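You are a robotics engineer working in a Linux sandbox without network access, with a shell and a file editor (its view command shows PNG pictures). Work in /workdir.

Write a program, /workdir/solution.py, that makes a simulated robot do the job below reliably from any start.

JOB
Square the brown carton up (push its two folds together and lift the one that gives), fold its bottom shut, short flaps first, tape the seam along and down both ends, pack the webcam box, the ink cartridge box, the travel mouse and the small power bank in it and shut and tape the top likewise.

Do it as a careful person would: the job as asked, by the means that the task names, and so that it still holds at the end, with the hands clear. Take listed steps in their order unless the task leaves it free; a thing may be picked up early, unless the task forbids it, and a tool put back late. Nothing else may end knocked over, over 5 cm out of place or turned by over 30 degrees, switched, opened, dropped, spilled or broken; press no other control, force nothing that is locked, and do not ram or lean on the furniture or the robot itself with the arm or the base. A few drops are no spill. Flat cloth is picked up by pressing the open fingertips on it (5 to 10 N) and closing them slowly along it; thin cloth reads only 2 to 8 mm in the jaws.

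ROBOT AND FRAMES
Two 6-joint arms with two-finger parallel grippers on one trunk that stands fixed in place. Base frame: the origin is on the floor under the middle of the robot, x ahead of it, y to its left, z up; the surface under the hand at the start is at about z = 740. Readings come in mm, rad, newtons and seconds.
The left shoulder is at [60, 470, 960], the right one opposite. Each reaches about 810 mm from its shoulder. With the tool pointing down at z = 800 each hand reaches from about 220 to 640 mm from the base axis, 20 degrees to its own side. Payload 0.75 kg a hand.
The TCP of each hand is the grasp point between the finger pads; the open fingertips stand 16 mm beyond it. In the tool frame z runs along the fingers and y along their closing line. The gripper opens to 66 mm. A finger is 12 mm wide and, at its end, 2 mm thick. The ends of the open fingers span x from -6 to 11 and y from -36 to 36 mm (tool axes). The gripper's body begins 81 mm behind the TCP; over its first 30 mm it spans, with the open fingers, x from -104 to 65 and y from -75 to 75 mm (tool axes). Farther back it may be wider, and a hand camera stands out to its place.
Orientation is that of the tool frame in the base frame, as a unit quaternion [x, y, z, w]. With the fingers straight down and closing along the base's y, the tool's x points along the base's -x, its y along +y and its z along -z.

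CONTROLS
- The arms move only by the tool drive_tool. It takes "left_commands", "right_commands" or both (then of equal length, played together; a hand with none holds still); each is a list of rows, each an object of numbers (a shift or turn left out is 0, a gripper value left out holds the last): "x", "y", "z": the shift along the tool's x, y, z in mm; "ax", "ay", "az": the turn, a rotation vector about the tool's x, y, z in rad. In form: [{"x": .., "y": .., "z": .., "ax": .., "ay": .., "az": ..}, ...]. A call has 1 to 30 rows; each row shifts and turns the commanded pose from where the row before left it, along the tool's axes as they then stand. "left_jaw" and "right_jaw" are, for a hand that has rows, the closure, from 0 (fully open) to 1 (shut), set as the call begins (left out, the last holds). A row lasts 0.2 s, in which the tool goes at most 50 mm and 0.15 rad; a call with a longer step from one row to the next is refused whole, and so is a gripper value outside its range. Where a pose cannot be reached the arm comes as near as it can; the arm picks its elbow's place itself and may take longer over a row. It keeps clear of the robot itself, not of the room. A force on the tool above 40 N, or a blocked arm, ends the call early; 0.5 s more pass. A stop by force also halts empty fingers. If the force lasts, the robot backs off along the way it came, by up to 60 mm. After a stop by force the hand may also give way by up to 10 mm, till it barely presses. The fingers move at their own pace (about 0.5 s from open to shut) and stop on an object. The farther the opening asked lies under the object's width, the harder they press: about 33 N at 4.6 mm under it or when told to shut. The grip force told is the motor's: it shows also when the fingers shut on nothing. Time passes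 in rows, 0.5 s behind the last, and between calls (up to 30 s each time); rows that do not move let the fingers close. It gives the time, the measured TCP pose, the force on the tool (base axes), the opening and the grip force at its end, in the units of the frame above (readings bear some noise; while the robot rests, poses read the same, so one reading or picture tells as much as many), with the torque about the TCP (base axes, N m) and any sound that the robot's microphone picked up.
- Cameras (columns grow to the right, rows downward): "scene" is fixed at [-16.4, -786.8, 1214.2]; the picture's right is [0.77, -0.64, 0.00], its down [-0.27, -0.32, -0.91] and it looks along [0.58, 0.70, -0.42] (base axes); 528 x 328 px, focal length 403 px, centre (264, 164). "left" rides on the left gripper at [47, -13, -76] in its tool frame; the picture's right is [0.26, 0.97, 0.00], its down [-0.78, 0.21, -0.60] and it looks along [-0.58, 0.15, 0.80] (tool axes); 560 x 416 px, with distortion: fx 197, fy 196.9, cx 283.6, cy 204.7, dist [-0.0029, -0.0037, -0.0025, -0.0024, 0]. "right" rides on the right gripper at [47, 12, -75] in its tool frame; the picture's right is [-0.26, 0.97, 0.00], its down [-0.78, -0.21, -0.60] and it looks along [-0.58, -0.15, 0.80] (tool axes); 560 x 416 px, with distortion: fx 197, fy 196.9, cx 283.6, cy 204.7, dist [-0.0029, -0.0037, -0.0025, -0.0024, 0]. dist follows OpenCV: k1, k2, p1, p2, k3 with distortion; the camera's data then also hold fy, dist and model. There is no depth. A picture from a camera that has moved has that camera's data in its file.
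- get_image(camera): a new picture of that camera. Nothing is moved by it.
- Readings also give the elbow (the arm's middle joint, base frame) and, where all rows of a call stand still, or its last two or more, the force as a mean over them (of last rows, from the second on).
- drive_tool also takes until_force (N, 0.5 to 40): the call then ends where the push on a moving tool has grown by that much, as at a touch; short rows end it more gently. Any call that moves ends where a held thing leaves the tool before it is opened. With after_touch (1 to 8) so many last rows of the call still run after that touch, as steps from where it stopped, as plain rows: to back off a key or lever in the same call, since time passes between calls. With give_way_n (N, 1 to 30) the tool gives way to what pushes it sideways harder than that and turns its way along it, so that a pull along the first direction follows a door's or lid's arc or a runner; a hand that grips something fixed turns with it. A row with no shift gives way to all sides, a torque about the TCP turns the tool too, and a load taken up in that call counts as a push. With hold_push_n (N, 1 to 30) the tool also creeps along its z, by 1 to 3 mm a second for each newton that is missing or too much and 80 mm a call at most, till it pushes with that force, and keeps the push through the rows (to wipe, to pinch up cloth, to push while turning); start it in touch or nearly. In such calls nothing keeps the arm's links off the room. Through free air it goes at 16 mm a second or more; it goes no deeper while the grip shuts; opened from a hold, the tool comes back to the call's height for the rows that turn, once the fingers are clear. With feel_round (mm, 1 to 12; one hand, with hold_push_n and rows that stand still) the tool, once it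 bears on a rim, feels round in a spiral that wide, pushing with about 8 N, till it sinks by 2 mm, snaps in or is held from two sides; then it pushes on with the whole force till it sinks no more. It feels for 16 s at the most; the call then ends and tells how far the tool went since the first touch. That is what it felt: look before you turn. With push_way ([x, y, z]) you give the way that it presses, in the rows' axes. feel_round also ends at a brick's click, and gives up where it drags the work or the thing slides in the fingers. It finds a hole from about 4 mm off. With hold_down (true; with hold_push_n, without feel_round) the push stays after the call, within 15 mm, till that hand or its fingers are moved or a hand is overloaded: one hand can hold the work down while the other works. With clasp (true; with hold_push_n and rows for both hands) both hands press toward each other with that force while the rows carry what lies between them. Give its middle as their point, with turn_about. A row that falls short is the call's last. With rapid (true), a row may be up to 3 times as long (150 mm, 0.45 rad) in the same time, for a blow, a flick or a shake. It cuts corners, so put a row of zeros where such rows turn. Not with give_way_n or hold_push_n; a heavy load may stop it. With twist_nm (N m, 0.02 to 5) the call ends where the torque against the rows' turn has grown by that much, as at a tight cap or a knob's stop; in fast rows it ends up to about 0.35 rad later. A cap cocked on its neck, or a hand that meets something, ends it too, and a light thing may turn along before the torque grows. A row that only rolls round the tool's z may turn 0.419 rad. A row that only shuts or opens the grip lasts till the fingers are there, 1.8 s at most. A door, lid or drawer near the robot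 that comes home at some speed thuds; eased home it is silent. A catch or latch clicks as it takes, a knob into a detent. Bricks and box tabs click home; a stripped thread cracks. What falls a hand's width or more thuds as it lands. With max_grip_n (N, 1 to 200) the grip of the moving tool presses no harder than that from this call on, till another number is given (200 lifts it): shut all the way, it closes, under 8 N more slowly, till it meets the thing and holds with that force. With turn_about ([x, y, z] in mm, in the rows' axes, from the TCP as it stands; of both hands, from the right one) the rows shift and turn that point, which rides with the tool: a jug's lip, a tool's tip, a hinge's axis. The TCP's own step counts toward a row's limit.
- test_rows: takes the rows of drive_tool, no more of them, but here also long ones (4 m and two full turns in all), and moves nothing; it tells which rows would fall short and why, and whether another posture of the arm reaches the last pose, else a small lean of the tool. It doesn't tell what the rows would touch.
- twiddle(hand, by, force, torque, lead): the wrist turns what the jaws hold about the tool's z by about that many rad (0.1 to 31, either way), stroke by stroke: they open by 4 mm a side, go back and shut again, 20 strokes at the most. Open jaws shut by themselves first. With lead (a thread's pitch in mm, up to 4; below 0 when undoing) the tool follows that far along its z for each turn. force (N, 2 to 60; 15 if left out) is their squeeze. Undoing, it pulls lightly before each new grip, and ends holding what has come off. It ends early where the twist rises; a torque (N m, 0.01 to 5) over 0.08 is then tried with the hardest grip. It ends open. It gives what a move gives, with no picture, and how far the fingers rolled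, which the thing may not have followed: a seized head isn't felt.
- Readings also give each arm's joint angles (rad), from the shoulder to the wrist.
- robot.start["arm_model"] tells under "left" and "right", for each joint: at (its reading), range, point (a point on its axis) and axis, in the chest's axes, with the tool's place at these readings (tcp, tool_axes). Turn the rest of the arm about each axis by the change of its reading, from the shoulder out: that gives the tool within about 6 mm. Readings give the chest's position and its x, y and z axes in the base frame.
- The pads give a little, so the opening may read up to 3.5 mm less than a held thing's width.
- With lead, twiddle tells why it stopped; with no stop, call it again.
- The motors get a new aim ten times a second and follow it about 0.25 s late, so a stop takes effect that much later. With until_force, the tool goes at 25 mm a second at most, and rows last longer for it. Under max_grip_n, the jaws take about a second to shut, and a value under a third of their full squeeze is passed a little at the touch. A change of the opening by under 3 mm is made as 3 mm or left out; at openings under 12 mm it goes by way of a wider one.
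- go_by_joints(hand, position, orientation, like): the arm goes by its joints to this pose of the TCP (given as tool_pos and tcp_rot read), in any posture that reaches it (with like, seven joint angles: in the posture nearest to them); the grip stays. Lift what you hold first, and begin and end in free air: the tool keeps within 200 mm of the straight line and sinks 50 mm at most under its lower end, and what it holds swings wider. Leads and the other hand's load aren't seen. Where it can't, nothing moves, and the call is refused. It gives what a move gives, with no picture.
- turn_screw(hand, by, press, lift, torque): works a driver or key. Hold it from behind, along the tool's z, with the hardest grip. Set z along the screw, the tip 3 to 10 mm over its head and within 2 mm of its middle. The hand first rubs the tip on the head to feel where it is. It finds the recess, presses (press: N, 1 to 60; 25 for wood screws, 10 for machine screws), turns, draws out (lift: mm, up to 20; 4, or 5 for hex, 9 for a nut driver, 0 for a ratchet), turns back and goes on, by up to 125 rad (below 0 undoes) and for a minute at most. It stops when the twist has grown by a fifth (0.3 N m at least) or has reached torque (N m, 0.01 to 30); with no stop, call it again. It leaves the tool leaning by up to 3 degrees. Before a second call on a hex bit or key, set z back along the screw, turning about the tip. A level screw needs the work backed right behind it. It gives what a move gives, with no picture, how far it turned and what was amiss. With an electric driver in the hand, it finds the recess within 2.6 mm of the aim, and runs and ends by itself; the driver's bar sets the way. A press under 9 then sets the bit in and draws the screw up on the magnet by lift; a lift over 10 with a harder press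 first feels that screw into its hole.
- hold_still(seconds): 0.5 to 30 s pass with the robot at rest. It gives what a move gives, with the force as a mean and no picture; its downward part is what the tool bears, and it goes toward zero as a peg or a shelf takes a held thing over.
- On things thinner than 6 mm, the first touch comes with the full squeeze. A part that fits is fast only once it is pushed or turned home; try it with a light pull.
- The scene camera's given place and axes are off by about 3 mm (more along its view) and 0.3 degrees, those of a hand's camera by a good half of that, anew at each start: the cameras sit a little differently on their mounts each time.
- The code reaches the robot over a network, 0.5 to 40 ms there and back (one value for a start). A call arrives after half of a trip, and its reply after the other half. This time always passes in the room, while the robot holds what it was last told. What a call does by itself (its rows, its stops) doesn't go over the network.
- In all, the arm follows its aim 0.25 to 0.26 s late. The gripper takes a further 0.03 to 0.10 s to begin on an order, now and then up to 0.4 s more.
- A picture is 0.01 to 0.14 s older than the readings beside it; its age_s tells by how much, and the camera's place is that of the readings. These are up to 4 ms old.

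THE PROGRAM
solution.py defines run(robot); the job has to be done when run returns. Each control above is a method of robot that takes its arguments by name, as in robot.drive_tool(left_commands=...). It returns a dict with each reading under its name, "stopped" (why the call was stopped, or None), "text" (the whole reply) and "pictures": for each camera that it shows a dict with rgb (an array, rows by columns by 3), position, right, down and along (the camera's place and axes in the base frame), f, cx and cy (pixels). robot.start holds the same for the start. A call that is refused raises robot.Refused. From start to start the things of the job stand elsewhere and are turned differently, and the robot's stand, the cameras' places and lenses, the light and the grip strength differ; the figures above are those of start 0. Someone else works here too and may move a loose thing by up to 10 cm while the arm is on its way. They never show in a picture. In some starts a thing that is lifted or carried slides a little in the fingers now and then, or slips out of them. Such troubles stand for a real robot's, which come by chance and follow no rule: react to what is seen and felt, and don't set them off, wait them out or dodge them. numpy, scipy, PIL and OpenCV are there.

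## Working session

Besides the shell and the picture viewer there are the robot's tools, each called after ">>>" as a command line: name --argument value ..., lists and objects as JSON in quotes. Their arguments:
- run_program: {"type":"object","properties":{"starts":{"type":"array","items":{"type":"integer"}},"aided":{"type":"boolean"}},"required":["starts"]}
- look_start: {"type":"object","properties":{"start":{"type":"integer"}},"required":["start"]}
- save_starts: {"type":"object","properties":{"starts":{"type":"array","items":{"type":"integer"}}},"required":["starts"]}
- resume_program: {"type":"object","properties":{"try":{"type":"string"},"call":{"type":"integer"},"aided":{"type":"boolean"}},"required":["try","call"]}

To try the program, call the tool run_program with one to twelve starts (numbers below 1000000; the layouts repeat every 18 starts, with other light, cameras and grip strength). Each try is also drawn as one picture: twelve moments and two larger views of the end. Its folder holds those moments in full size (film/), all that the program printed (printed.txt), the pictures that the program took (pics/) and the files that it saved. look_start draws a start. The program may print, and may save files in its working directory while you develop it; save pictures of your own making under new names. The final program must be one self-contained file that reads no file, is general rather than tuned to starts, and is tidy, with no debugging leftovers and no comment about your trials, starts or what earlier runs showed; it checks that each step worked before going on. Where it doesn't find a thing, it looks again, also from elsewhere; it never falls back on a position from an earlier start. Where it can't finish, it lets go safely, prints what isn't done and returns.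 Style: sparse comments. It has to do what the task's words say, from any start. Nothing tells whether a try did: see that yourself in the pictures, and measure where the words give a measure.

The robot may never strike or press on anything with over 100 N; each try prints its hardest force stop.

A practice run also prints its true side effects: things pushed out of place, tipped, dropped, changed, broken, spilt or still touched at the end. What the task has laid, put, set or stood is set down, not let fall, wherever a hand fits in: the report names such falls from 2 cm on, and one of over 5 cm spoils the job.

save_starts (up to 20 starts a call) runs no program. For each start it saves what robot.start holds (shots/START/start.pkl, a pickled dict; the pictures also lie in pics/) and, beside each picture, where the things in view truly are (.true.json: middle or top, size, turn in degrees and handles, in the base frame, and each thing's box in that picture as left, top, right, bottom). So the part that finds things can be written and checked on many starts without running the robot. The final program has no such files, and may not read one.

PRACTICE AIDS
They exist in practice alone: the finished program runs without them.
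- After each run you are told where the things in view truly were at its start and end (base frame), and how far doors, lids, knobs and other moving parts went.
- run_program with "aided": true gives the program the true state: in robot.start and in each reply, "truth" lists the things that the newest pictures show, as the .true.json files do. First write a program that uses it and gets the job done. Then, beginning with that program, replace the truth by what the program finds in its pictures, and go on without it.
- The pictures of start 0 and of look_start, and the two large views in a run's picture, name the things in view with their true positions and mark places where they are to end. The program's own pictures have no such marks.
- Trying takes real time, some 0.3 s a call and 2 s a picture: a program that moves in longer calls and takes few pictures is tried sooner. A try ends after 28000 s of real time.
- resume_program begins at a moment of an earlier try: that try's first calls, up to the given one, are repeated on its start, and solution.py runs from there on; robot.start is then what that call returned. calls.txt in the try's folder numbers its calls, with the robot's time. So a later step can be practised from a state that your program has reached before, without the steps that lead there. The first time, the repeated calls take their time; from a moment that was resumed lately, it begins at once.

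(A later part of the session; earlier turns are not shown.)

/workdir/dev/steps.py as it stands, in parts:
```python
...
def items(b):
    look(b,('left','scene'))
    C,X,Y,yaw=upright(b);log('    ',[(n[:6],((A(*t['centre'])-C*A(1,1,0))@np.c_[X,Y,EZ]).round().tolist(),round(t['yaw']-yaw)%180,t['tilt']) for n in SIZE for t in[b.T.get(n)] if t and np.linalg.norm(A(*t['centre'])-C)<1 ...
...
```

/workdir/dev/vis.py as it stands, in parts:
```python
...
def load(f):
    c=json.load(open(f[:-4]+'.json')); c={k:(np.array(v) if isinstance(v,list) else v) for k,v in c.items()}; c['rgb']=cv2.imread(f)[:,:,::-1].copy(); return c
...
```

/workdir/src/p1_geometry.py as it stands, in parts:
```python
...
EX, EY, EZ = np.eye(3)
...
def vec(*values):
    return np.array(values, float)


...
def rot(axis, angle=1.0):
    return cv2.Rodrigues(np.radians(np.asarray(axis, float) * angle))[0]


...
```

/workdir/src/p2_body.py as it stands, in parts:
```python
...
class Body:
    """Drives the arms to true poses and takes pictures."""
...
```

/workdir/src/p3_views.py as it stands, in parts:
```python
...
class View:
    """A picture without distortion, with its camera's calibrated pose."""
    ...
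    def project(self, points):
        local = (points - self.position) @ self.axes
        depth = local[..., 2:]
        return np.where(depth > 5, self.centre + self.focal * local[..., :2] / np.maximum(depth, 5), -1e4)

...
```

```bash
cd /workdir; cat dev/lib0.py; cat dev/steps.py
```

```text
import numpy as np, cv2, time, json, pickle
from scipy.spatial.transform import Rotation as Rot
np.set_printoptions(precision=1, suppress=True, linewidth=200)
A=lambda *v: np.array(v,float)
EX,EY,EZ=np.eye(3)
def unit(v):
    v=np.asarray(v,float); return v/np.linalg.norm(v)
def rv(v): return Rot.from_rotvec(np.asarray(v,float)).as_matrix()
def logr(R): return Rot.from_matrix(R).as_rotvec()
def Rz(d): return rv([0,0,np.radians(d)])
def Ry(d): return rv([0,np.radians(d),0])
def Rx(d): return rv([np.radians(d),0,0])
DOWN=np.diag([-1.,1,-1])
def frame(z,y):
    z=unit(z); y=np.asarray(y,float); y=unit(y-z*(y@z)); return np.c_[np.cross(y,z),y,z]
def tool(az,tilt,roll=0):
    "fingers lean by tilt from straight down toward azimuth az"
    return Rz(az)@Ry(-tilt)@DOWN@Rz(roll)
SH={'left':A(60,470,960),'right':A(60,-470,960)}
LO=np.degrees([-3.05,-1.815,0.035,-3.05,-1.83,-3.05]);HI=np.degrees([3.05,1.22,3.106,3.05,2.199,3.05])
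def ik(h,p,R,flip=False):
    w=p-200*R[:,2]-SH[h]; az=np.degrees(np.arctan2(w[1],w[0])); r=np.hypot(w[0],w[1]); d=np.hypot(r,w[2])
    c=(d*d-305.9**2-300**2)/(2*305.9*300)
    if c>1: return None
    e=np.arccos(c); u=np.arctan2(r,w[2])-np.arctan2(300*np.sin(e),305.9+300*c)
    M=(Rz(az)@Ry(np.degrees(u+e))).T@R
    q5=np.arccos(np.clip(M[2,2],-1,1)); q4=np.arctan2(M[1,2],M[0,2]); q6=np.arctan2(M[2,1],-M[2,0])
    if flip: q5=-q5; q4-=np.pi*np.sign(q4); q6-=np.pi*np.sign(q6)
    s=-1 if h=='left' else 1
    return np.degrees([s*np.radians(az),u-0.196,e+0.196,s*q4,q5,s*q6])
def log(*a):
    with open('log.txt','a') as f: print(*a,file=f)
def at(tip,R): return (tip-R@A(3,0,16),R)
def on(pt,R,loc): return (pt-R@A(*loc),R)
class Bot:
    def __init__(s,robot):
        s.r=robot; s.last=robot.start; s.T={}; s.note(robot.start); s.quiet=False
        s.cmd={h:s.pose(h) for h in('left','right')}
    def note(s,r):
        for t in r.get('truth') or []: s.T[t['name'].replace('brown carton ','')]=t
    def pose(s,h):
        return np.array(s.last[h+'_tool_pos'],float),Rot.from_quat(s.last[h+'_tcp_rot']).as_matrix()
    def q(s,h): return np.degrees(np.array(s.last[h+'_joint angles'])[[0,1,3,4,5,6]])
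    def report(s,hs):
        for h in hs:
            p,R=s.pose(h); c=s.cmd[h]
            log(h[0],'t',s.last['clock'],'cmd',c[0],'err',p-c[0],np.degrees(logr(R@c[1].T)),'F',s.last[h+'_force'],'op',s.last[h+'_opening'],'q',s.q(h).round().astype(int))
        extra=[l for l in s.last['text'].split('\n') if not l.startswith(('left_','right_','clock','chest','left joints','right joints','stops so far'))]
        if extra: log('   !!',extra)
    def qn(s,h,p,R,q0):
        c=[q for q in (ik(h,p,R),ik(h,p,R,True)) if q is not None]
        if not c: return q0
        c=[q0+(q-q0+180)%360-180 for q in c]
        return min(c,key=lambda q:np.abs(q-q0).sum())
    def path(s,left=None,right=None,step=35,turn=0.13,rest=0,**kw):
        T={h:[s.cmd[h]]+[(np.array(p,float),R) for p,R in t] for h,t in(('left',left),('right',right)) if t is not None}
        P={h:[t[0]] for h,t in T.items()}; q={h:s.qn(h,*T[h][0],s.q(h)) for h in T}
        mid=lambda a,b,f:(a[0]+f*(b[0]-a[0]),a[1]@rv(f*logr(a[1].T@b[1])))
        for k in range(1,len(next(iter(T.values())))):
            n=1
            for h,t in T.items():
                n=max(n,int(np.ceil(np.linalg.norm(t[k][0]-t[k-1][0])/step)),int(np.ceil(np.linalg.norm(logr(t[k-1][1].T@t[k][1]))/turn)))
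            f=0
            while f<1-1e-6:
                d=min(1/n,1-f)
                for _ in range(6):
                    N={h:mid(T[h][k-1],T[h][k],f+d) for h in T}; qq={h:s.qn(h,*N[h],q[h]) for h in T}
                    if max(np.abs(qq[h]-q[h]).max() for h in T)<11: break
                    d/=2
                f+=d;q=qq
                for h in T:
                    P[h].append(N[h])
                    if (q[h]<LO).any() or (q[h]>HI).any(): log('   LIMIT',h,q[h])
        rows={h:[dict(zip(('x','y','z','ax','ay','az'),map(float,[*(a[1].T@(b[0]-a[0])),*logr(a[1].T@b[1])]))) for a,b in zip(t,t[1:])]+[{'x':0}]*rest for h,t in P.items()}
        n=len(rows[h])
        for i in range(0,n,30):
            s.last=s.r.drive_tool(**{h+'_commands':rows[h][i:i+30] for h in T},**kw); s.note(s.last)
            bad=s.last['stopped'] or 'out of reach' in s.last['text']
            if bad: break
        for h in T: s.cmd[h]=T[h][-1]
        if not s.quiet or bad: s.report(T)
        if not bad:
            with open('rec.txt','a') as f:
                for h in T: print(json.dumps([h,list(s.cmd[h][0]),s.cmd[h][1].tolist()]+[s.last[h+k] for k in('_tool_pos','_tcp_rot','_joint angles','_force','_moment')]+[rest]),file=f)
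        if bad:
            for h in T: s.cmd[h]=s.pose(h)
        return s.last
    def move(s,left=None,right=None,**kw):
        return s.path(left and [left],right and [right],**kw)
    def trim(s,*hs,n=1):
        for _ in range(n):
            T={h:s.cmd[h] for h in hs}
            for h in hs: s.cmd[h]=s.pose(h)
            s.move(**T)
    def jaw(s,h,v,n=3,**kw):
        s.last=s.r.drive_tool(**{h+'_commands':[{'x':0}]*n,h+'_jaw':v},**kw); s.note(s.last); s.report([h]); log('   grip',s.last[h+'_finger_force'])
    def joints(s,h,p,R,like=None):
        kw={} if like is None else {'like':[float(v) for v in np.insert(np.radians(like),2,0)]}
        s.last=s.r.go_by_joints(hand=h,position=[float(v) for v in p],orientation=[float(v) for v in Rot.from_matrix(R).as_quat()],**kw); s.note(s.last)
        s.cmd[h]=(np.array(p,float),R); s.report([h])
    def pic(s,c):
        r=s.r.get_image(camera=c); s.note(r); return r['pictures'][c]
    def angles(s,tag=''):
        g=lambda n: s.T.get(n,{}).get('now')
        c=s.T.get('brown carton',{})
        log('  >>',tag,'wall',g('right wall'),g('left wall'),'B',[g(n+' bottom flap') for n in('left','right','front','back')],'T',[g(n+' top flap') for n in('left','right','front','back')],c.get('centre'),c.get('yaw'),c.get('tilt'))
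    def wait(s,t):
        s.last=s.r.hold_still(seconds=t); s.note(s.last)
def shift(b,name,to,yaw_to):
    t=b.T[name];c=np.array(t['centre']);yaw=t['yaw']+(90 if t['size'][0]<t['size'][1] else 0)
    az=np.degrees(np.arctan2(c[1]-470,c[0]-60)); yaw=az+(yaw-az+90)%180-90
    R=tool(yaw,0);z=A(0,0,max(c[2],760))-A(0,0,c[2])
    b.move(left=(c+90*EZ,R),left_jaw=0);b.move(left=(c+z,R),step=15);b.jaw('left',1,4,max_grip_n=15)
    q=A(*to,c[2]);R2=tool(yaw_to,0)
    b.path(left=[(c+90*EZ,R),(q+90*EZ,R2),(q+z+2*EZ,R2)],step=25);b.jaw('left',0,3,max_grip_n=200);b.move(left=(q+90*EZ,R2))
def chain(h,q):
    "joint axes, points and tool pose for joint angles in degrees"
    s=-1 if h=='left' else 1
    R=Rz(s*q[0]);p=SH[h];ax=[s*EZ,R@EY];pt=[p,p]
    u=q[1]+np.degrees(.196);p=p+R@Ry(u)@A(0,0,305.9);ax.append(R@EY);pt.append(p)
    R=R@Ry(q[1]+q[2]);p=p+R@A(0,0,300);ax.append(s*R@EZ)
    R=R@Rz(s*q[3]);ax.append(R@EY);R=R@Ry(q[4]);ax.append(s*R@EZ);R=R@Rz(s*q[5]);pt+=[p]*3
    return np.array(ax),np.array(pt),p+200*R[:,2],R
def jac(h,q,at=None):
    ax,pt,p,R=chain(h,q);return np.r_[np.cross(ax,(p if at is None else at)-pt).T/1000,ax.T]
KJ=A(66,280,280,70,200,10)
def bear(h,T,F,at=None):
    "command that makes the tool at pose T push with force F at the point at"
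    q=ik(h,*T);at=T[0]+16*T[1][:,2] if at is None else at
    return chain(h,q+np.degrees(jac(h,q,at)[:3].T@F/KJ))[2:]
RT=(9,0,16);LC=(-4,0,16);TIP=(3,0,16)
def carton(b):
    c=b.T['brown carton']; return A(*c['centre'][:2],740),c['yaw'],Rz(c['yaw'])@EX
def drag(b,to,yaw_to):
    C,yaw,e=carton(b)
    def P(C,yaw,dz):
        e=Rz(yaw)@EX
        return on(C-85*e+(7+dz)*EZ,tool(yaw,25),RT),on(C+95*e+(11+dz)*EZ,tool(yaw+150,15),RT)
    l,r=P(C,yaw,50);b.move(left=l,right=r,left_jaw=1,right_jaw=1)
    l,r=P(C,yaw,-8);b.move(left=l,right=r,step=15,rest=1)
    l,r=P(A(*to,740),yaw_to,-8);b.move(left=l,right=r,step=15,turn=.05,rest=1)
    l,r=P(A(*to,740),yaw_to,60);b.move(left=l,right=r)
def square(b,amax=138,hold=1):
    C,yaw,e=carton(b)
    L=C-110*e; H=C+110*e+3*EZ
    RL=tool(yaw,30,-90); RR=tool(yaw+190,33)
    b.path(left=[on(L-12*e+50*EZ,RL,TIP),on(L-12*e-8*EZ,RL,TIP)],right=[on(H+170*e+50*EZ,RR,RT),on(H+170*e-4*EZ,RR,RT)],step=20,left_jaw=1,right_jaw=1,rest=1)
    for ov,up in ((22,-2),(30,15),(36,30),(44,30),(52,30)):
        b.move(right=on(H+(158-ov)*e+up*EZ,RR,RT),step=8,rest=2)
        if b.T['right wall']['now']>3: break
    b.angles('pop %d'%ov)
    U=lambda a,e=e:e*np.cos(np.radians(a))+EZ*np.sin(np.radians(a))
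    def F(a,push,down=0):
        p=H+150*U(a)
        return p+push*unit(L-p)-down*U(a)
    for a,pu,tl in ((20,28,30),(35,26,33),(50,24,38),(65,22,44),(78,20,48),(90,18,50)):
        b.move(left=on(L-12*e-6*EZ,tool(yaw,tl,-90),TIP),right=on(F(a,pu),RR,LC),step=8,rest=1);b.angles(a)
    b.move(right=on(F(92,12,10),RR,LC),step=8,rest=1);b.angles('press')
    C2,y2,e2=carton(b);RL=tool(yaw,25,-90)
    top=lambda a,dz: on(C2+30*e2+150*U(a,e2)+(6.4+dz)*EZ,RL,TIP)
    b.path(left=[on(L-70*e+40*EZ,tool(yaw,45,-90),TIP),on(L-90*e+200*EZ,RL,TIP),top(92,30)]);b.quiet=False;b.move(left=top(94,-26),step=10,rest=1);b.angles('press');b.pic('scene')
    b.move(right=on(F(87,-50,-30),RR,LC),step=15);b.angles('right off')
    for a in (105,120,amax):
        b.move(left=top(a,-24+(a-105)*.35),step=10,rest=1);b.angles(a)
    b.wait(hold);b.angles('wait');b.pic('scene')
    for a in (120,105,90):
        b.move(left=top(a,-14),step=10,rest=1);b.angles(a)
    b.move(left=top(90,50));b.angles('off')
    b.wait(3);b.angles('wait');b.pic('scene')
def clasp(C,yaw,half,phi,tilt=65,roll=180):
    e=Rz(yaw)@EX; W=rv(-e*np.radians(phi)); loc=(10,0,16) if roll else (-5,0,16)
    return dict(left=on(C-half*e,W@tool(yaw,tilt,roll),loc),right=on(C+half*e,W@tool(yaw+180,tilt,roll),loc))
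def look(b,cams=('scene',)):
    b.T={k:v for k,v in b.T.items() if 'flap' not in k and 'wall' not in k}
    for c in cams: b.pic(c)
def box(b,cams=('scene',)):
    "centre and axes (X left to right, Y to front, Z to top)"
    look(b,cams)
    a=np.radians(b.T.get('right wall',b.T.get('left wall',{'now':90}))['now']);s=75*np.cos(a);h=75*np.sin(a)
    M={'front':(-s,h+1.5,50.5),'back':(s,-h-1.5,50.5),'left':(-111.5,0,47),'right':(111.5,0,47)};P=[];Q=[]
    for n,m in M.items():
        for e,k in(('top',1),('bottom',-1)):
            t=b.T.get('%s %s flap'%(n,e))
            if t: P.append(A(*m)*A(1,1,k));Q.append(t['pivot'])
    P=np.array(P);Q=np.array(Q);r,rs=Rot.align_vectors(Q-Q.mean(0),P-P.mean(0));R=r.as_matrix()
    C=Q.mean(0)-R@P.mean(0);log('  box',C,'X',R[:,0]*100,'Z',R[:,2]*100,'n',len(P),'res',round(rs,1))
    return C,R
def azim(v): return float(np.degrees(np.arctan2(v[1],v[0])))
def flapgrip(C,R,sy,sz,beta=20,dev=25,flip=1,back=0,x=0,depth=50):
    "tool pose pinching the long flap at side sy (Y) and end sz (Z), bent outward by beta"
    n=sy*R[:,1];o=sz*R[:,2];c,s=np.cos(np.radians(beta)),np.sin(np.radians(beta))
    o,n=c*o+s*n,c*n-s*o
    z=-o*np.cos(np.radians(dev))+R[:,0]*np.sin(np.radians(dev))
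    return C+R@A(x,75*sy,50.5*sz)+depth*o-back*z,frame(z,flip*n)
def standup(b,to,yaw_to):
    C,R=box(b);X=R[:,0]
    G=lambda C,R,**k: flapgrip(C,R,-1,-1,flip=FL,**k)
    b.move(left=(A(330,120,1000),tool(-40,30,-90*FL)),right=(A(380,-380,980),tool(20,0)),left_jaw=0)
    b.path(left=[G(C,R,back=60),G(C,R)],step=20,rest=1);b.jaw('left',1,4);box(b);b.angles('pinch')
    R1=Rz(yaw_to-azim(X))@rv(-X*np.pi/2)@R;C1=A(*to,866)
    P=[]
    for f in (.15,.3,.45,.6,.8,1):
        Rf=Rz(f**1.3*(yaw_to-azim(X)))@rv(-X*np.pi/2*f)@R
        z=740+75*abs(Rf[2,1])+125.5*abs(Rf[2,2])+25
        P.append(G(A(*(C+f*(C1-C))[:2],z)-35*np.sin(np.pi*f)*EX,Rf,beta=20-18*f,dev=25+10*f))
    b.path(left=P[:3],step=25,turn=.1)
    b.path(left=P[3:],step=25,turn=.1,rest=2);box(b);b.angles('hang')
    b.move(left=G(C1,R1,beta=2,dev=35),step=8,rest=1);box(b);b.angles('down')
    b.jaw('left',0.4,3);b.move(left=G(C1,R1,beta=2,dev=35,back=80),step=20)
FL=1
def arc(hinge,inw,a,r,off):
    c,s=np.cos(np.radians(a)),np.sin(np.radians(a))
    return hinge+r*(c*EZ+s*inw)+off*(s*EZ-c*inw)
def shorts(b):
    C,R=box(b);X=R[:,0]
    if X[1]>0: X=-X
    yaw=azim(X)
    def P(a,r=50,off=4,tl=30):
        return dict(left=on(arc(C-111*X+47*EZ,X,a,r,off),tool(yaw,tl,-90),TIP),right=on(arc(C+111*X+47*EZ,-X,a,r,off),tool(yaw+180,tl,90),TIP))
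    b.move(**P(0,115,50),left_jaw=1,right_jaw=1);b.move(**P(0,50,25),rest=1)
    for a,tl in ((10,30),(30,30),(55,30),(80,25),(105,22),(125,20),(145,20)):
        b.move(**P(a,50,0,tl),step=12,rest=1);box(b);b.angles(a)
    b.move(**P(85,50,0,25),step=12,rest=1);box(b);b.angles('back')
    b.move(**P(40,140,0,30),rest=3);box(b);b.angles('off')
def turnbox(b,to,yaw_to):
    C,R=box(b);sz=1 if R[2,2]>0 else -1;sy=1 if R[0,1]>0 else -1
    X=R[:,0];sx=1 if X[1]<0 else -1;d=yaw_to-azim(sx*X)
    G=lambda C,R,**k: flapgrip(C,R,sy,sz,flip=-sy*-sz*sx,beta=0,dev=30*sx,depth=52,**k)
    log(ik('left',*G(C,R)))
    b.move(left=G(C,R,back=70),right=(A(380,-380,1000),tool(20,0)),left_jaw=.3)
    b.move(left=G(C,R),step=15,rest=1);b.jaw('left',1,4)
    C1=A(*to,C[2]);b.path(left=[G(C+f*(C1-C)+8*EZ,Rz(f*d)@R) for f in(.3,.6,1)]+[G(C1,Rz(d)@R)],step=20,turn=.1,rest=1)
    b.jaw('left',.3,3);b.move(left=G(C1,Rz(d)@R,back=70))
def upright(b):
    C,R=box(b);X=R[:,0]*np.sign(R[0,0]);X[2]=0;return C,X,np.cross(EZ,X),azim(X)
def longs(b):
    C,X,Y,yaw=upright(b)
    RL=tool(yaw-65,36,-90);RR=tool(yaw+85,36,90)
    def P(i,h):
        return dict(left=on(C+(76-i)*Y+(50+h)*EZ,RL,TIP),right=on(C-(76-i)*Y+(50+h)*EZ,RR,TIP))
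    b.move(**P(-40,100),left_jaw=1,right_jaw=1);b.move(**P(-22,52));b.trim('left','right');b.report(('left','right'))
    for i,h in ((20,52),(45,50),(60,40),(58,15),(52,-18)):
        b.move(**P(i,h),step=12,rest=1+5*(h<0));box(b);b.angles(i);b.report(('left','right'))
        if b.last['stopped']: break
    b.move(**P(35,50));b.move(**P(10,100));box(b);b.angles('off')
def straddle(b,x=-50,press=22):
    C,X,Y,yaw=upright(b)
    RR=tool(yaw+85,30,90);RL=tool(yaw-10,35)
    r=lambda a,off=0: on(arc(C+60*X-76*Y+50*EZ,Y,a,48,off),RR,TIP)
    l=lambda a,off=0: on(arc(C+x*X+76*Y+50*EZ,-Y,a,42,off),RL,(9,33,16))
    b.move(left=l(30,70),right=r(35,25),left_jaw=0)
    b.path(right=[r(65),r(90,-12)],step=15)
    b.path(left=[l(35,25),l(65),l(90,-press)],step=15,rest=1);box(b);b.angles('both')
    b.move(right=r(90,60));box(b);b.angles('left')
def getgun(b):
    b.move(right=(A(380,-450,950),tool(0,0)),right_jaw=0);b.pic('right')
    g=b.T.get('blue tape gun',{'yaw':-10,'handles':[[455,-539,769]]});yaw=g['yaw'];p=A(*g['handles'][0])+52*Rz(yaw)@EX
    az=azim(p-SH['right']);d=yaw-az;s=-1 if d>0 else 1
    if abs(d)<7: yaw=az-7*s
    R=tool(yaw+180*s,0)
    b.path(right=[(A(400,-480,920),tool(az+90*s,0)),(p+70*EZ,R)],turn=.14);b.move(right=(p-6*EZ,R),step=15,rest=1);b.jaw('right',1,4)
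    b.path(right=[(p+150*EZ,R),(A(400,-450,1050),R)],step=25)
    b.path(right=[(A(400,-450,1050),tool(az+90*s,0)),(A(400,-450,1050),tool(az,0))],turn=.14,rest=2)
PIV=46
def gunG(piv):
    c,s=np.cos(np.radians(piv)),np.sin(np.radians(piv))
    return np.c_[A(c,0,s),-EY,A(s,0,-c)]
def gunpose(pt,a,lean=0,side=0):
    "tool pose with the roller's axis at pt, travel toward a+90"
    t=Rz(a+90)@EX;w=np.cross(-EZ,-t);G=gunG(PIV)
    Rg=rv(np.cross(EZ,t)*np.radians(lean))@rv(t*np.radians(side))@np.c_[-EZ,-t,w]
    return pt-Rg@A(192.5,-33,13),Rg@G.T
def gunlog(b):
    g=b.T.get('blue tape gun');log('   gun',g and (g['centre'],g['yaw'],g['tilt'],g['handles']),[ (k,v) for k,v in b.T.items() if 'tape' in k and 'gun' not in k])
def roller(b,C,X,Y):
    g=b.T['blue tape gun'];h=A(*g['handles'][0]);d=A(*g['centre'])-h
    n=b.pose('right')[1]@EY;v0=-n
    d=unit(d);p=unit(v0-d*(v0@d));k=np.arctan2(17.5,95.25);u=d*np.cos(k)-p*np.sin(k);v=p*np.cos(k)+d*np.sin(k)
    r=h+236.5*u-33*v-C-50.5*EZ
    o=A(r@X,r@Y,r[2]);log('     roller',o,'lean %.1f side %.1f'%(np.degrees(np.arctan2(u@X,-u[2])),np.degrees(np.arcsin(u@Y))),'op',b.last['right_opening'],'F',b.last['right_force'],[l for l in b.last['text'].split('\n') if 'heard' in l])
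    return o
def gunat(C,X,x,z,lean,fx=0,fz=0,y=0):
    Y=np.cross(EZ,X);pt=C+x*X+y*Y+(50.5+z)*EZ;T=gunpose(pt,azim(X)+90,lean)
    if not(fx or fz): return T
    c=bear('right',T,fx*X+fz*EZ,pt);d=c[0]+c[1]@T[1].T@(pt-T[0])-pt
    return T[0]+d-.4*(d@Y)*Y,T[1]
def tape(b):
    C,X,Y,yaw=upright(b)
    def go(*W,step=12):
        b.path(right=[gunat(C,X,*w) for w in W],step=step,rest=1);b.pic('scene');log('cmd',*W[-1]);roller(b,C,X,Y);return b.last['text']
    go((140,70,0),(95,35,5),step=25);b.trim('right');go((95,12,5,0,-14));go((20,12,8,0,-14));go((30,40,5),(100,130,0),step=25)
    p,R=b.pose('left');b.move(left=(p+45*EZ,R),step=15)
    C,X,Y,yaw=upright(b);RL=tool(yaw-70,38,-90);q=C+0*X+56*Y+50.5*EZ
    b.path(left=[on(q+50*EZ,RL,TIP),on(q+15*EZ,RL,TIP)],rest=1,left_jaw=1);b.trim('left');b.move(left=on(q-16*EZ+8*Y,RL,TIP),step=10,rest=1);b.report(['left'])
    C,X,Y,yaw=upright(b);b.angles()
    go((150,60,0),(158,-30,0),step=25);b.trim('right');go((125,-45,0,-8,0));go((125,-5,0,-8,0));go((125,22,0,-4,0),(100,12,4,0,-15));box(b)
    go((0,12,10,0,-15));go((-104,12,20,0,-15));box(b)
    go((-132,10,38),(-135,-14,60));go((-125,-14,64,10,0));go((-125,-32,64,10,0));go((-125,-50,64,10,0));box(b);b.angles()
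    go((-160,-30,55),(-215,0,40),(-190,70,15),step=25);b.pic('left');box(b)
    p,R=b.pose('left');b.move(left=(p+45*EZ,R),step=15)
def putgun(b,hp=A(455,-539,769),yaw=-10):
    p=hp+52*Rz(yaw)@EX;az=azim(p-SH['right']);d=yaw-az;s=-1 if d>0 else 1
    if abs(d)<7: yaw=az-7*s
    R=tool(yaw+180*s,0);u=Rz(yaw)@EX
    b.path(right=[(A(400,-450,1050),tool(az,0)),(A(400,-450,1050),tool(az+90*s,0)),(A(400,-450,1050),R)],turn=.14)
    G=lambda a:(p+190*(1-np.cos(np.radians(a)))*u+(190*np.sin(np.radians(a))-6)*EZ,R)
    b.move(right=(G(46)[0]+45*EZ,R),rest=1);b.trim('right');b.path(right=[G(a) for a in(40,30,20,10,0)],step=15,rest=1);b.report(['right'])
    b.jaw('right',0,3);b.move(right=(p+90*EZ,R));b.pic('right');log(b.T.get('blue tape gun'))
    b.path(right=[(A(400,-450,950),tool(az+90*s,0)),(A(400,-400,950),tool(az,0))],turn=.14)
def hug(C,yaw,phi,gap=0,F=0,d=30):
    Y=Rz(yaw)@EY;W=rv(Y*np.radians(phi));t=90-d*np.cos(np.radians(phi));o={}
    for h,s in(('left',1),('right',-1)):
        T=on(C+s*(76.75+gap)*Y,W@tool(yaw-90*s,t,180),(3,0,16))
        o[h]=bear(h,T,-s*F*Y) if F else T
    return o
def flipway(C,yaw,C1,yaw1,sg,mid=A(400,0,950),ym=-10):
    W=[(C+25*EZ,yaw,0)]
    for f in np.linspace(0,1,13)[1:]:
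        k=np.sin(np.pi*f)**.7;c=C+f*(C1-C);y=yaw+f*(yaw1-yaw);a=np.pi*f
        c=c+k*(mid-c);c[2]=765+111*np.sin(a)+(125 if f<.5 else 51)*abs(np.cos(a));c[2]=max(c[2],925-110*max(0,2*f-1)**2) if f>.15 else c[2]
        W.append((c,y+k*(ym-y),sg*180*f))
    return W
def flip(b,to=(395,-25),yaw1=-25,F=9):
    C,X,Y,yaw=upright(b);H=hug(C+70*EZ,yaw,0,70)
    for h in H: b.jaw(h,0,1);b.joints(h,*H[h],like=ik(h,*H[h]))
    b.move(**hug(C,yaw,0,15),rest=1);b.trim('left','right');box(b);b.quiet=False
    b.move(**hug(C,yaw,0,0,F),step=8,rest=2);box(b)
    C1=A(*to,792);W=flipway(C,yaw,C1,yaw1,-1)
    for i,j in((0,1),(1,4),(4,7),(7,10),(10,13)):
        P=[hug(*w,0,F) for w in W[i:j]];b.path(**{h:[p[h] for p in P] for h in H},step=20,turn=.1,rest=1);log(W[j-1]);box(b)
    b.move(**hug(C1-4*EZ,yaw1,-180,0,F),step=8,rest=2);box(b)
    b.move(**hug(C1,yaw1,-180,25),step=10);b.move(**hug(C1+130*EZ,yaw1,-180,70));box(b);b.angles()
def tipway(C,yaw,a,gap=0,F=0,h=150,slide=90,lift=0):
    Y=-Rz(yaw)@EY;c,s=np.cos(np.radians(a)),np.sin(np.radians(a));n=c*Y-s*EZ;u=s*Y+c*EZ
    P=A(*C[:2],740)+(76.5-slide*min(a/60,1))*Y+h*u+lift*EZ
    l=on(P-(153+gap)*n-8*u,tool(yaw-90,45),TIP);r=on(P+gap*n,tool(90,np.interp(a,(0,45,68,86),(55,78,78,56))),(-3,0,16))
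    return dict(left=bear('left',l,F*n),right=bear('right',r,-F*n)) if F else dict(left=l,right=r)
def both(b,W,**k): return b.path(left=[w['left'] for w in W],right=[w['right'] for w in W],**k)
def tipover(b,F=6,to=(395,-30)):
    C,X,Y,yaw=upright(b);C1=A(*to,C[2])
    both(b,[tipway(C,yaw,0,50,lift=80),tipway(C,yaw,0,14)],left_jaw=0,right_jaw=1,rest=1);b.trim('left','right');box(b);b.quiet=False
    b.move(**tipway(C,yaw,0,F=F),step=8,rest=1);box(b)
    both(b,[tipway(C+f*(C1-C),yaw*(1-f),0,F=F) for f in(.5,1)],step=12,rest=1);box(b)
    for a in(15,30,45,60):
        both(b,[tipway(C1,0,a-7,F=F),tipway(C1,0,a,F=F)],step=12,rest=1);box(b)
    both(b,[tipway(C1,0,66,F=2),dict(left=tipway(C1,0,70,40)['left'],right=tipway(C1,0,72)['right'])],step=15);box(b)
    b.path(right=[tipway(C1,0,a,h=h)['right'] for a,h in((80,160),(86,195))],step=15);box(b)
    p,R=tipway(C1,0,86,h=215)['right'];b.move(right=(p+120*EZ,R));b.quiet=True
def upway(C,R,sy,sz,C1,yaw1,low,flip,dev):
    X=R[:,0]*np.sign(R[0,0]);ax=np.cross(R[:,2]*sz,EZ);P=[]
    for f in(.15,.3,.45,.6,.8,1):
        Rf=Rz(f*(yaw1-azim(X)))@rv(ax*np.pi/2*f)@R
        P.append(flapgrip(A(*(C+f*(C1-C))[:2],740+77*abs(Rf[2,1])+low*abs(Rf[2,2])+25),Rf,sy,sz,beta=20-18*f,flip=flip,dev=dev))
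    return P,Rf
def topup(b,to,yaw_to,flip=1,dev=30):
    C,R=box(b);sy=1 if R[2,1]>0 else -1
    if R[2,2]<-.5: return
    G=lambda C,R,**k: flapgrip(C,R,sy,1,flip=flip,dev=dev*sy,**k)
    b.move(left=G(C,R,back=70),left_jaw=0);b.move(left=G(C,R),step=20,rest=1);b.jaw('left',1,4);box(b)
    C1=A(*to,792);P,Rf=upway(C,R,sy,1,C1,yaw_to,52,flip,dev*sy)
    b.path(left=P[:3],step=25,turn=.1);box(b);b.path(left=P[3:],step=25,turn=.1,rest=2);box(b)
    b.move(left=G(C1+3*EZ,Rf,beta=2),step=8,rest=1);box(b);b.report(['left'])
    b.jaw('left',.4,3);b.move(left=G(C1,Rf,beta=2,back=80),step=20);box(b);b.angles()
SIZE={'webcam box':(85,52,50),'ink cartridge box':(90,36,48),'travel mouse':(94,55,33),'small power bank':(98,44,23)}
def pick(b,name,off=0,depth=22,pitch0=25):
    def aim():
        t=b.T[name];c=A(*t['centre'][:2],740);yaw=t['yaw']+(90 if t['size'][0]<t['size'][1] else 0)
        az=azim(c-SH['left']);yaw=az-20+(yaw-az+20+90)%180-90;u=Rz(yaw)@EX
        pitch=pitch0 if abs(ik('left',c+30*EZ,tool(yaw,pitch0))[4])>22 else 10
        return c+off*u+max(SIZE[name][2]-depth+15,19)*EZ,tool(yaw,pitch),u
    p,R,u=aim();log(name,p,ik('left',p,R))
    b.move(left=(p+150*EZ-40*u,R),left_jaw=0)
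    for _ in range(3):
        b.pic('left');p0=p;p,R,u=aim()
        if np.linalg.norm(p-p0)<5: break
        log('moved',p0,p);b.move(left=(p+150*EZ-40*u,R))
    b.move(left=(p+45*EZ,R),rest=1);b.trim('left');b.move(left=(p,R),step=12,rest=1);b.jaw('left',1,5,max_grip_n=20)
    b.pic('left');p1,R1=b.pose('left');b.move(left=(p+200*EZ-40*u,R),step=25)
    return p1[2]-740
def inpose(C,X,x,z,side=0,y=-27,pitch=25):
    Y=np.cross(EZ,X);return A(*C[:2],0)+x*X+y*Y+z*EZ,rv(-Y*np.radians(side))@tool(azim(X)-90,pitch)
def items(b):
    look(b,('left','scene'))
    C,X,Y,yaw=upright(b);log('    ',[(n[:6],((A(*t['centre'])-C*A(1,1,0))@np.c_[X,Y,EZ]).round().tolist(),round(t['yaw']-yaw)%180,t['tilt']) for n in SIZE for t in[b.T.get(n)] if t and np.linalg.norm(A(*t['centre'])-C)<150])
def place(b,name,x,z,side,h):
    C,X,Y,yaw=upright(b);xa=lambda zz:x-(zz-z-h)*np.tan(np.radians(side))*.5
    b.path(left=[inpose(C,X,0,1030,10,y=160),inpose(C,X,0,1015,10,y=-10),inpose(C,X,0,975,10,y=-10)],step=30,rest=1);b.trim('left');b.pic('left')
    b.path(left=[inpose(C,X,xa(880),880,side,y=-20)],step=15,rest=1);b.trim('left');b.report(['left'])
    b.move(left=inpose(C,X,x,z+h,side),step=10,rest=1);b.report(['left']);items(b)
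    b.jaw('left',1-(SIZE[name][1]+8)/66,4);items(b)
    b.path(left=[inpose(C,X,xa(880),880,side,y=-20),inpose(C,X,0,975,10,y=-10)],step=20);items(b);box(b);b.angles()
def pack(b):
    for name,x,z,side,depth in(('ink cartridge box',-16,746,0,18),('webcam box',48,749,14,20),('travel mouse',48,799,14,26),('small power bank',-12,793,0,18)):
        b.move(left=(A(400,200,1000),tool(-40,15)));b.pic('left');b.pic('scene')
        for _ in range(2):
            h=pick(b,name,depth=depth)
            if b.last['left_opening']>20: break
            b.pic('left')
        place(b,name,x,z,side,h)
        if b.T['brown carton']['tilt']<80 or b.T['front top flap']['now']>15: return
    return True
def shove(b,d):
    C,X,Y,yaw=upright(b);R=tool(yaw-90,45);P=lambda y,z:on(A(*C[:2],z)+y*Y,R,(-3,0,16))
    b.path(left=[P(110,960),P(105,795)],left_jaw=0,rest=1);b.trim('left');b.move(left=P(77-d,795),step=12,rest=1);b.move(left=P(110-d,800));b.move(left=P(120-d,960));box(b)
def topshorts(b):
    C,X,Y,yaw=upright(b)
    def P(a,c,r=50,off=0,rb=50):
        return dict(left=on(arc(C-111*X+47*EZ-22*Y,X,a,r,off),rv(-Y*np.radians(np.interp(a,(80,165),(18,0))))@tool(yaw-90,25),TIP),right=on(arc(C+111*X+47*EZ-22*Y,-X,c,rb,off),rv(Y*np.radians(12))@tool(yaw+90,15),TIP))
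    b.move(**P(0,0,110,35,110),left_jaw=1,right_jaw=1);b.move(**P(0,0,52,25,52),rest=1);b.trim('left','right');b.quiet=False
    for W in([(10,15),(30,40),(55,65)],[(80,85),(105,100)],[(125,110),(145,110)],[(168,110)]):
        both(b,[P(*w) for w in W],step=12,rest=1);box(b);b.angles(W[-1])
        if b.last['stopped']: return
    b.wait(4);box(b);b.angles();b.pic('left');b.pic('right')
    b.path(left=[P(130,0)['left'],P(85,0)['left'],P(40,0,140)['left']],step=20,rest=1);box(b);b.angles('off')
    return b.T['left top flap']['now']>80
def toplongs(b):
    C,X,Y,yaw=upright(b);RL=tool(yaw-65,36,-90);RR=tool(yaw+85,36,90)
    l=lambda i,h:on(C-30*X+(76-i)*Y+(50+h)*EZ,RL,TIP);r=lambda i,h:on(C+55*X-(76-i)*Y+(50+h)*EZ,RR,TIP)
    b.move(left=l(-30,110));b.move(left=l(-22,55));b.trim('left')
    for i,h in((20,55),(45,52),(62,40),(60,15),(50,-18)):
        b.move(left=l(i,h),step=12,rest=1);box(b);b.angles(i)
    if b.T['front top flap']['now']<70: return
    C,X,Y,yaw=upright(b)
    p,R=b.pose('right');b.path(right=[(p+105*EZ,R),r(-40,115),r(-25,55)]);b.trim('right');box(b);b.angles('free')
    for i,h in((20,55),(45,52),(62,40),(60,15),(50,-15)):
        b.move(right=r(i,h),step=12,rest=1);box(b);b.angles(i)
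    C,X,Y,yaw=upright(b);RL2=tool(yaw-10,35);s=lambda a,off=0: on(arc(C-50*X+76*Y+50*EZ,-Y,a,42,off),RL2,(9,33,16))
    b.path(left=[l(35,50),l(10,90)]);b.move(left=s(30,60),left_jaw=0);box(b);b.angles('off')
    b.path(left=[s(35,25),s(65),s(90,-22)],step=15,rest=1);box(b);b.angles('both')
    b.move(right=r(45,70));box(b);b.angles('left')
```

```bash
cd /workdir; ls runs | tail -15; ls runs/056_start0; python -c "
import pickle,json
d=pickle.load(open('runs/056_start0/data.pkl','rb'))
for k,t in d['T'].items(): print(k,json.dumps(t))
print(len(d['shots']))
"; cat dev/mont.py dev/dry.py
```

```text
053_start17
054_start17
055_start17
056_start0
056_start1
056_start10
056_start11
056_start2
056_start3
056_start4
056_start5
056_start6
056_start7
056_start8
056_start9
calls.txt
data.pkl
film
film.png
log.txt
pics
printed.txt
solution.py
brown carton {"name": "brown carton", "centre": [432.0, -212.0, 742.0], "size": [220.0, 101.0, 4.0], "yaw": -89.0, "tilt": 0, "foot_top_z": [740.0, 743.0], "n": 29}
webcam box {"name": "webcam box", "centre": [571.0, 35.0, 765.0], "size": [85.0, 52.0, 50.0], "yaw": 45.0, "tilt": 0, "foot_top_z": [740.0, 790.0], "n": 29}
inside {"name": "brown carton inside", "top": [387.0, -213.0, 818.0], "size": [208.0, 138.0], "yaw": -89.0, "n": 29}
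ink cartridge box {"name": "ink cartridge box", "centre": [605.0, 148.0, 764.0], "size": [90.0, 36.0, 48.0], "yaw": -34.0, "tilt": 0, "foot_top_z": [740.0, 788.0], "n": 29}
travel mouse {"name": "travel mouse", "centre": [428.0, -31.0, 756.0], "size": [55.0, 94.0, 33.0], "yaw": 2.0, "tilt": 0, "foot_top_z": [740.0, 773.0], "n": 29}
small power bank {"name": "small power bank", "centre": [442.0, 138.0, 751.0], "size": [98.0, 44.0, 23.0], "yaw": -98.0, "tilt": 0, "foot_top_z": [740.0, 763.0], "n": 29}
back wall {"name": "brown carton back wall", "centre": [435.0, -361.0, 751.0], "moves": "turns", "axis": [-1.0, -0.02, 0.0], "pivot": [437.0, -471.0, 749.0], "now": 178.0, "shut_open": [90.0, 0.0], "n": 29}
back bottom flap {"name": "brown carton back bottom flap", "centre": [346.0, -363.0, 751.0], "handles": [[317.0, -400.0, 751.0]], "moves": "turns", "axis": [0.02, -1.0, 0.0], "pivot": [384.0, -363.0, 751.0], "now": 0.0, "shut_open": [90.0, 0.0], "n": 29}
right wall {"name": "brown carton right wall", "centre": [436.0, -397.0, 744.0], "moves": "turns", "axis": [-1.0, -0.02, 0.0], "pivot": [434.0, -322.0, 743.0], "now": 2.0, "shut_open": [90.0, 0.0], "n": 29}
back top flap {"name": "brown carton back top flap", "centre": [524.0, -359.0, 751.0], "handles": [[553.0, -359.0, 751.0]], "moves": "turns", "axis": [-0.02, 1.0, 0.0], "pivot": [486.0, -360.0, 751.0], "now": 0.0, "shut_open": [90.0, 0.0], "n": 29}
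right bottom flap {"name": "brown carton right bottom flap", "centre": [351.0, -398.0, 744.0], "handles": [[320.0, -375.0, 744.0]], "moves": "turns", "axis": [-0.02, 1.0, -0.03], "pivot": [389.0, -398.0, 744.0], "now": -0.0, "shut_open": [90.0, 0.0], "n": 29}
right top flap {"name": "brown carton right top flap", "centre": [521.0, -395.0, 744.0], "handles": [[550.0, -394.0, 744.0]], "moves": "turns", "axis": [0.02, -1.0, 0.03], "pivot": [482.0, -395.0, 744.0], "now": -0.0, "shut_open": [90.0, 0.0], "n": 29}
left wall {"name": "brown carton left wall", "centre": [431.0, -176.0, 748.0], "moves": "turns", "axis": [-1.0, -0.02, 0.0], "pivot": [432.0, -251.0, 749.0], "now": 2.0, "shut_open": [90.0, 0.0], "n": 29}
front bottom flap {"name": "brown carton front bottom flap", "centre": [343.0, -213.0, 742.0], "handles": [[312.0, -178.0, 742.0]], "moves": "turns", "axis": [-0.02, 1.0, 0.0], "pivot": [381.0, -213.0, 742.0], "now": 0.0, "shut_open": [90.0, 0.0], "n": 29}
front top flap {"name": "brown carton front top flap", "centre": [520.0, -210.0, 742.0], "handles": [[550.0, -209.0, 742.0]], "moves": "turns", "axis": [0.02, -1.0, 0.0], "pivot": [482.0, -210.0, 742.0], "now": 0.0, "shut_open": [90.0, 0.0], "n": 29}
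left bottom flap {"name": "brown carton left bottom flap", "centre": [346.0, -178.0, 748.0], "handles": [[317.0, -203.0, 749.0]], "moves": "turns", "axis": [0.02, -1.0, 0.03], "pivot": [384.0, -177.0, 748.0], "now": 0.0, "shut_open": [90.0, 0.0], "n": 29}
folded red t-shirt {"name": "folded red t-shirt", "centre": [470.0, 520.0, 771.0], "size": [189.0, 229.0, 21.0], "yaw": -89.0, "tilt": 0, "foot_top_z": [758.0, 783.0], "n": 25}
folded cream t-shirt {"name": "folded cream t-shirt", "centre": [473.0, 524.0, 750.0], "size": [189.0, 229.0, 21.0], "yaw": -91.0, "tilt": 0, "foot_top_z": [738.0, 762.0], "n": 22}
blue tape gun {"name": "blue tape gun", "centre": [489.0, -558.0, 769.0], "size": [307.0, 125.0, 58.0], "yaw": -1.0, "tilt": 0, "foot_top_z": [740.0, 798.0], "handles": [[395.0, -573.0, 769.0]], "n": 22}
left top flap {"name": "brown carton left top flap", "centre": [516.0, -175.0, 748.0], "handles": [[546.0, -174.0, 748.0]], "moves": "turns", "axis": [-0.02, 1.0, -0.03], "pivot": [478.0, -175.0, 748.0], "now": 0.0, "shut_open": [90.0, 0.0], "n": 19}
20
import sys,cv2,numpy as np,glob,os
def mont(files,out,cols=3,scale=1.0):
    ims=[]
    for f in files:
        im=cv2.imread(f)
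        if scale!=1: im=cv2.resize(im,None,fx=scale,fy=scale,interpolation=cv2.INTER_AREA if scale<1 else cv2.INTER_CUBIC)
        cv2.putText(im,os.path.basename(f)[:-4],(4,14),0,0.5,(0,255,255),1); ims.append(im)
    h=max(i.shape[0] for i in ims); w=max(i.shape[1] for i in ims)
    rows=(len(ims)+cols-1)//cols; M=np.zeros((h*rows,w*min(cols,len(ims)),3),np.uint8)
    for k,i in enumerate(ims): M[k//cols*h:k//cols*h+i.shape[0],k%cols*w:k%cols*w+i.shape[1]]=i
    cv2.imwrite(out,M)
if __name__=='__main__':
    mont(sys.argv[3:],'/workdir/v/a.png',int(sys.argv[1]),float(sys.argv[2]))
exec(open('/workdir/dev/lib0.py').read());exec(open('/workdir/dev/steps.py').read())
def chk(h,P,show=True):
    q=ik(h,*P[0]);Q=[q];D=[]
    if q is None: print('unreachable');return
    for a,b in zip(P,P[1:]):
        for f in np.linspace(0,1,21)[1:]:
            p,R=a[0]+f*(b[0]-a[0]),a[1]@rv(f*logr(a[1].T@b[1]))
            q=Bot.qn(None,h,p,R,q);Q.append(q);D.append(np.linalg.norm(p-200*R[:,2]-SH[h]))
    Q=np.array(Q)
    if show: print(h,'min',Q.min(0).round(),'max',Q.max(0).round(),'|q5|min %.0f'%np.abs(Q[:,4]).min(),'dist %.0f'%max(D),'end',Q[-1].round())
    return Q
```

```bash
cd /workdir; cat > dev/off.py <<'EOF'
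import glob,pickle,sys,time,os
for f in sorted(glob.glob('/workdir/src/p[0-9]*.py')): exec(compile(open(f).read(),f,'exec'))
np.set_printoptions(precision=1, suppress=True, linewidth=220)
class FakeRobot:
    def __init__(s,start): s.start=start
def mkbody(d):
    b=Body(FakeRobot(d['start']))
    for a,(o,m) in zip(b.arms.values(),d['cal']): a.offsets,a.mount=o,m
    b.scene_mount=d['cal'][2]
    return b
def mkview(b,s):
    b.reply=s['reply'];p=dict(s['pic']);p['rgb']=cv2.imdecode(p['rgb'],1);v=View(b,s['camera'],p);v.T=s['T'];v.n=s['n'];v.tag=s['tag'];return v
def load(run):
    d=pickle.load(open(glob.glob('/workdir/runs/%s/data.pkl'%run)[0],'rb'));b=mkbody(d)
    return b,[mkview(b,s) for s in d['shots']],d['T']
def tile(ims,cols,out='/workdir/v/a.png',scale=1):
    if scale!=1: ims=[cv2.resize(i,None,fx=scale,fy=scale,interpolation=cv2.INTER_AREA if scale<1 else cv2.INTER_CUBIC) for i in ims]
    h=max(i.shape[0] for i in ims); w=max(i.shape[1] for i in ims)
    M=np.zeros((h*((len(ims)+cols-1)//cols),w*min(cols,len(ims)),3),np.uint8)
    for k,i in enumerate(ims): M[k//cols*h:k//cols*h+i.shape[0],k%cols*w:k%cols*w+i.shape[1]]=i
    cv2.imwrite(out,M[...,::-1])
def line(im,v,P,col=(255,255,0),closed=True,S=1):
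    p=v.project(np.asarray(P,float))
    if (p>-9000).all(): cv2.polylines(im,[(((p+.5)*S-.5)*16).round().astype(np.int32)],closed,col,1,cv2.LINE_AA,4)
def drawbox(im,v,t,col=(255,255,0),S=1):
    h=vec(*t['size'])/2;R=rot(EZ,t['yaw']);c=vec(*t['centre'])
    for z in(-1,1): line(im,v,c+vec((-1,-1,z),(1,-1,z),(1,1,z),(-1,1,z))*h@R.T,col,S=S)
EOF
cat > dev/t1.py <<'EOF'
exec(open('/workdir/dev/off.py').read())
b,V,T=load(sys.argv[1])
ims=[]
for v in V:
    im=v.rgb.copy();im[~v.clear]//=2
    for k in('webcam box','ink cartridge box','travel mouse','small power bank','blue tape gun','brown carton'):
        if k in T: drawbox(im,v,T[k])
    ims.append(im[:330])
tile(ims,4,scale=.85)
EOF
python dev/t1.py 056_start3
```

```text
(no output)
```

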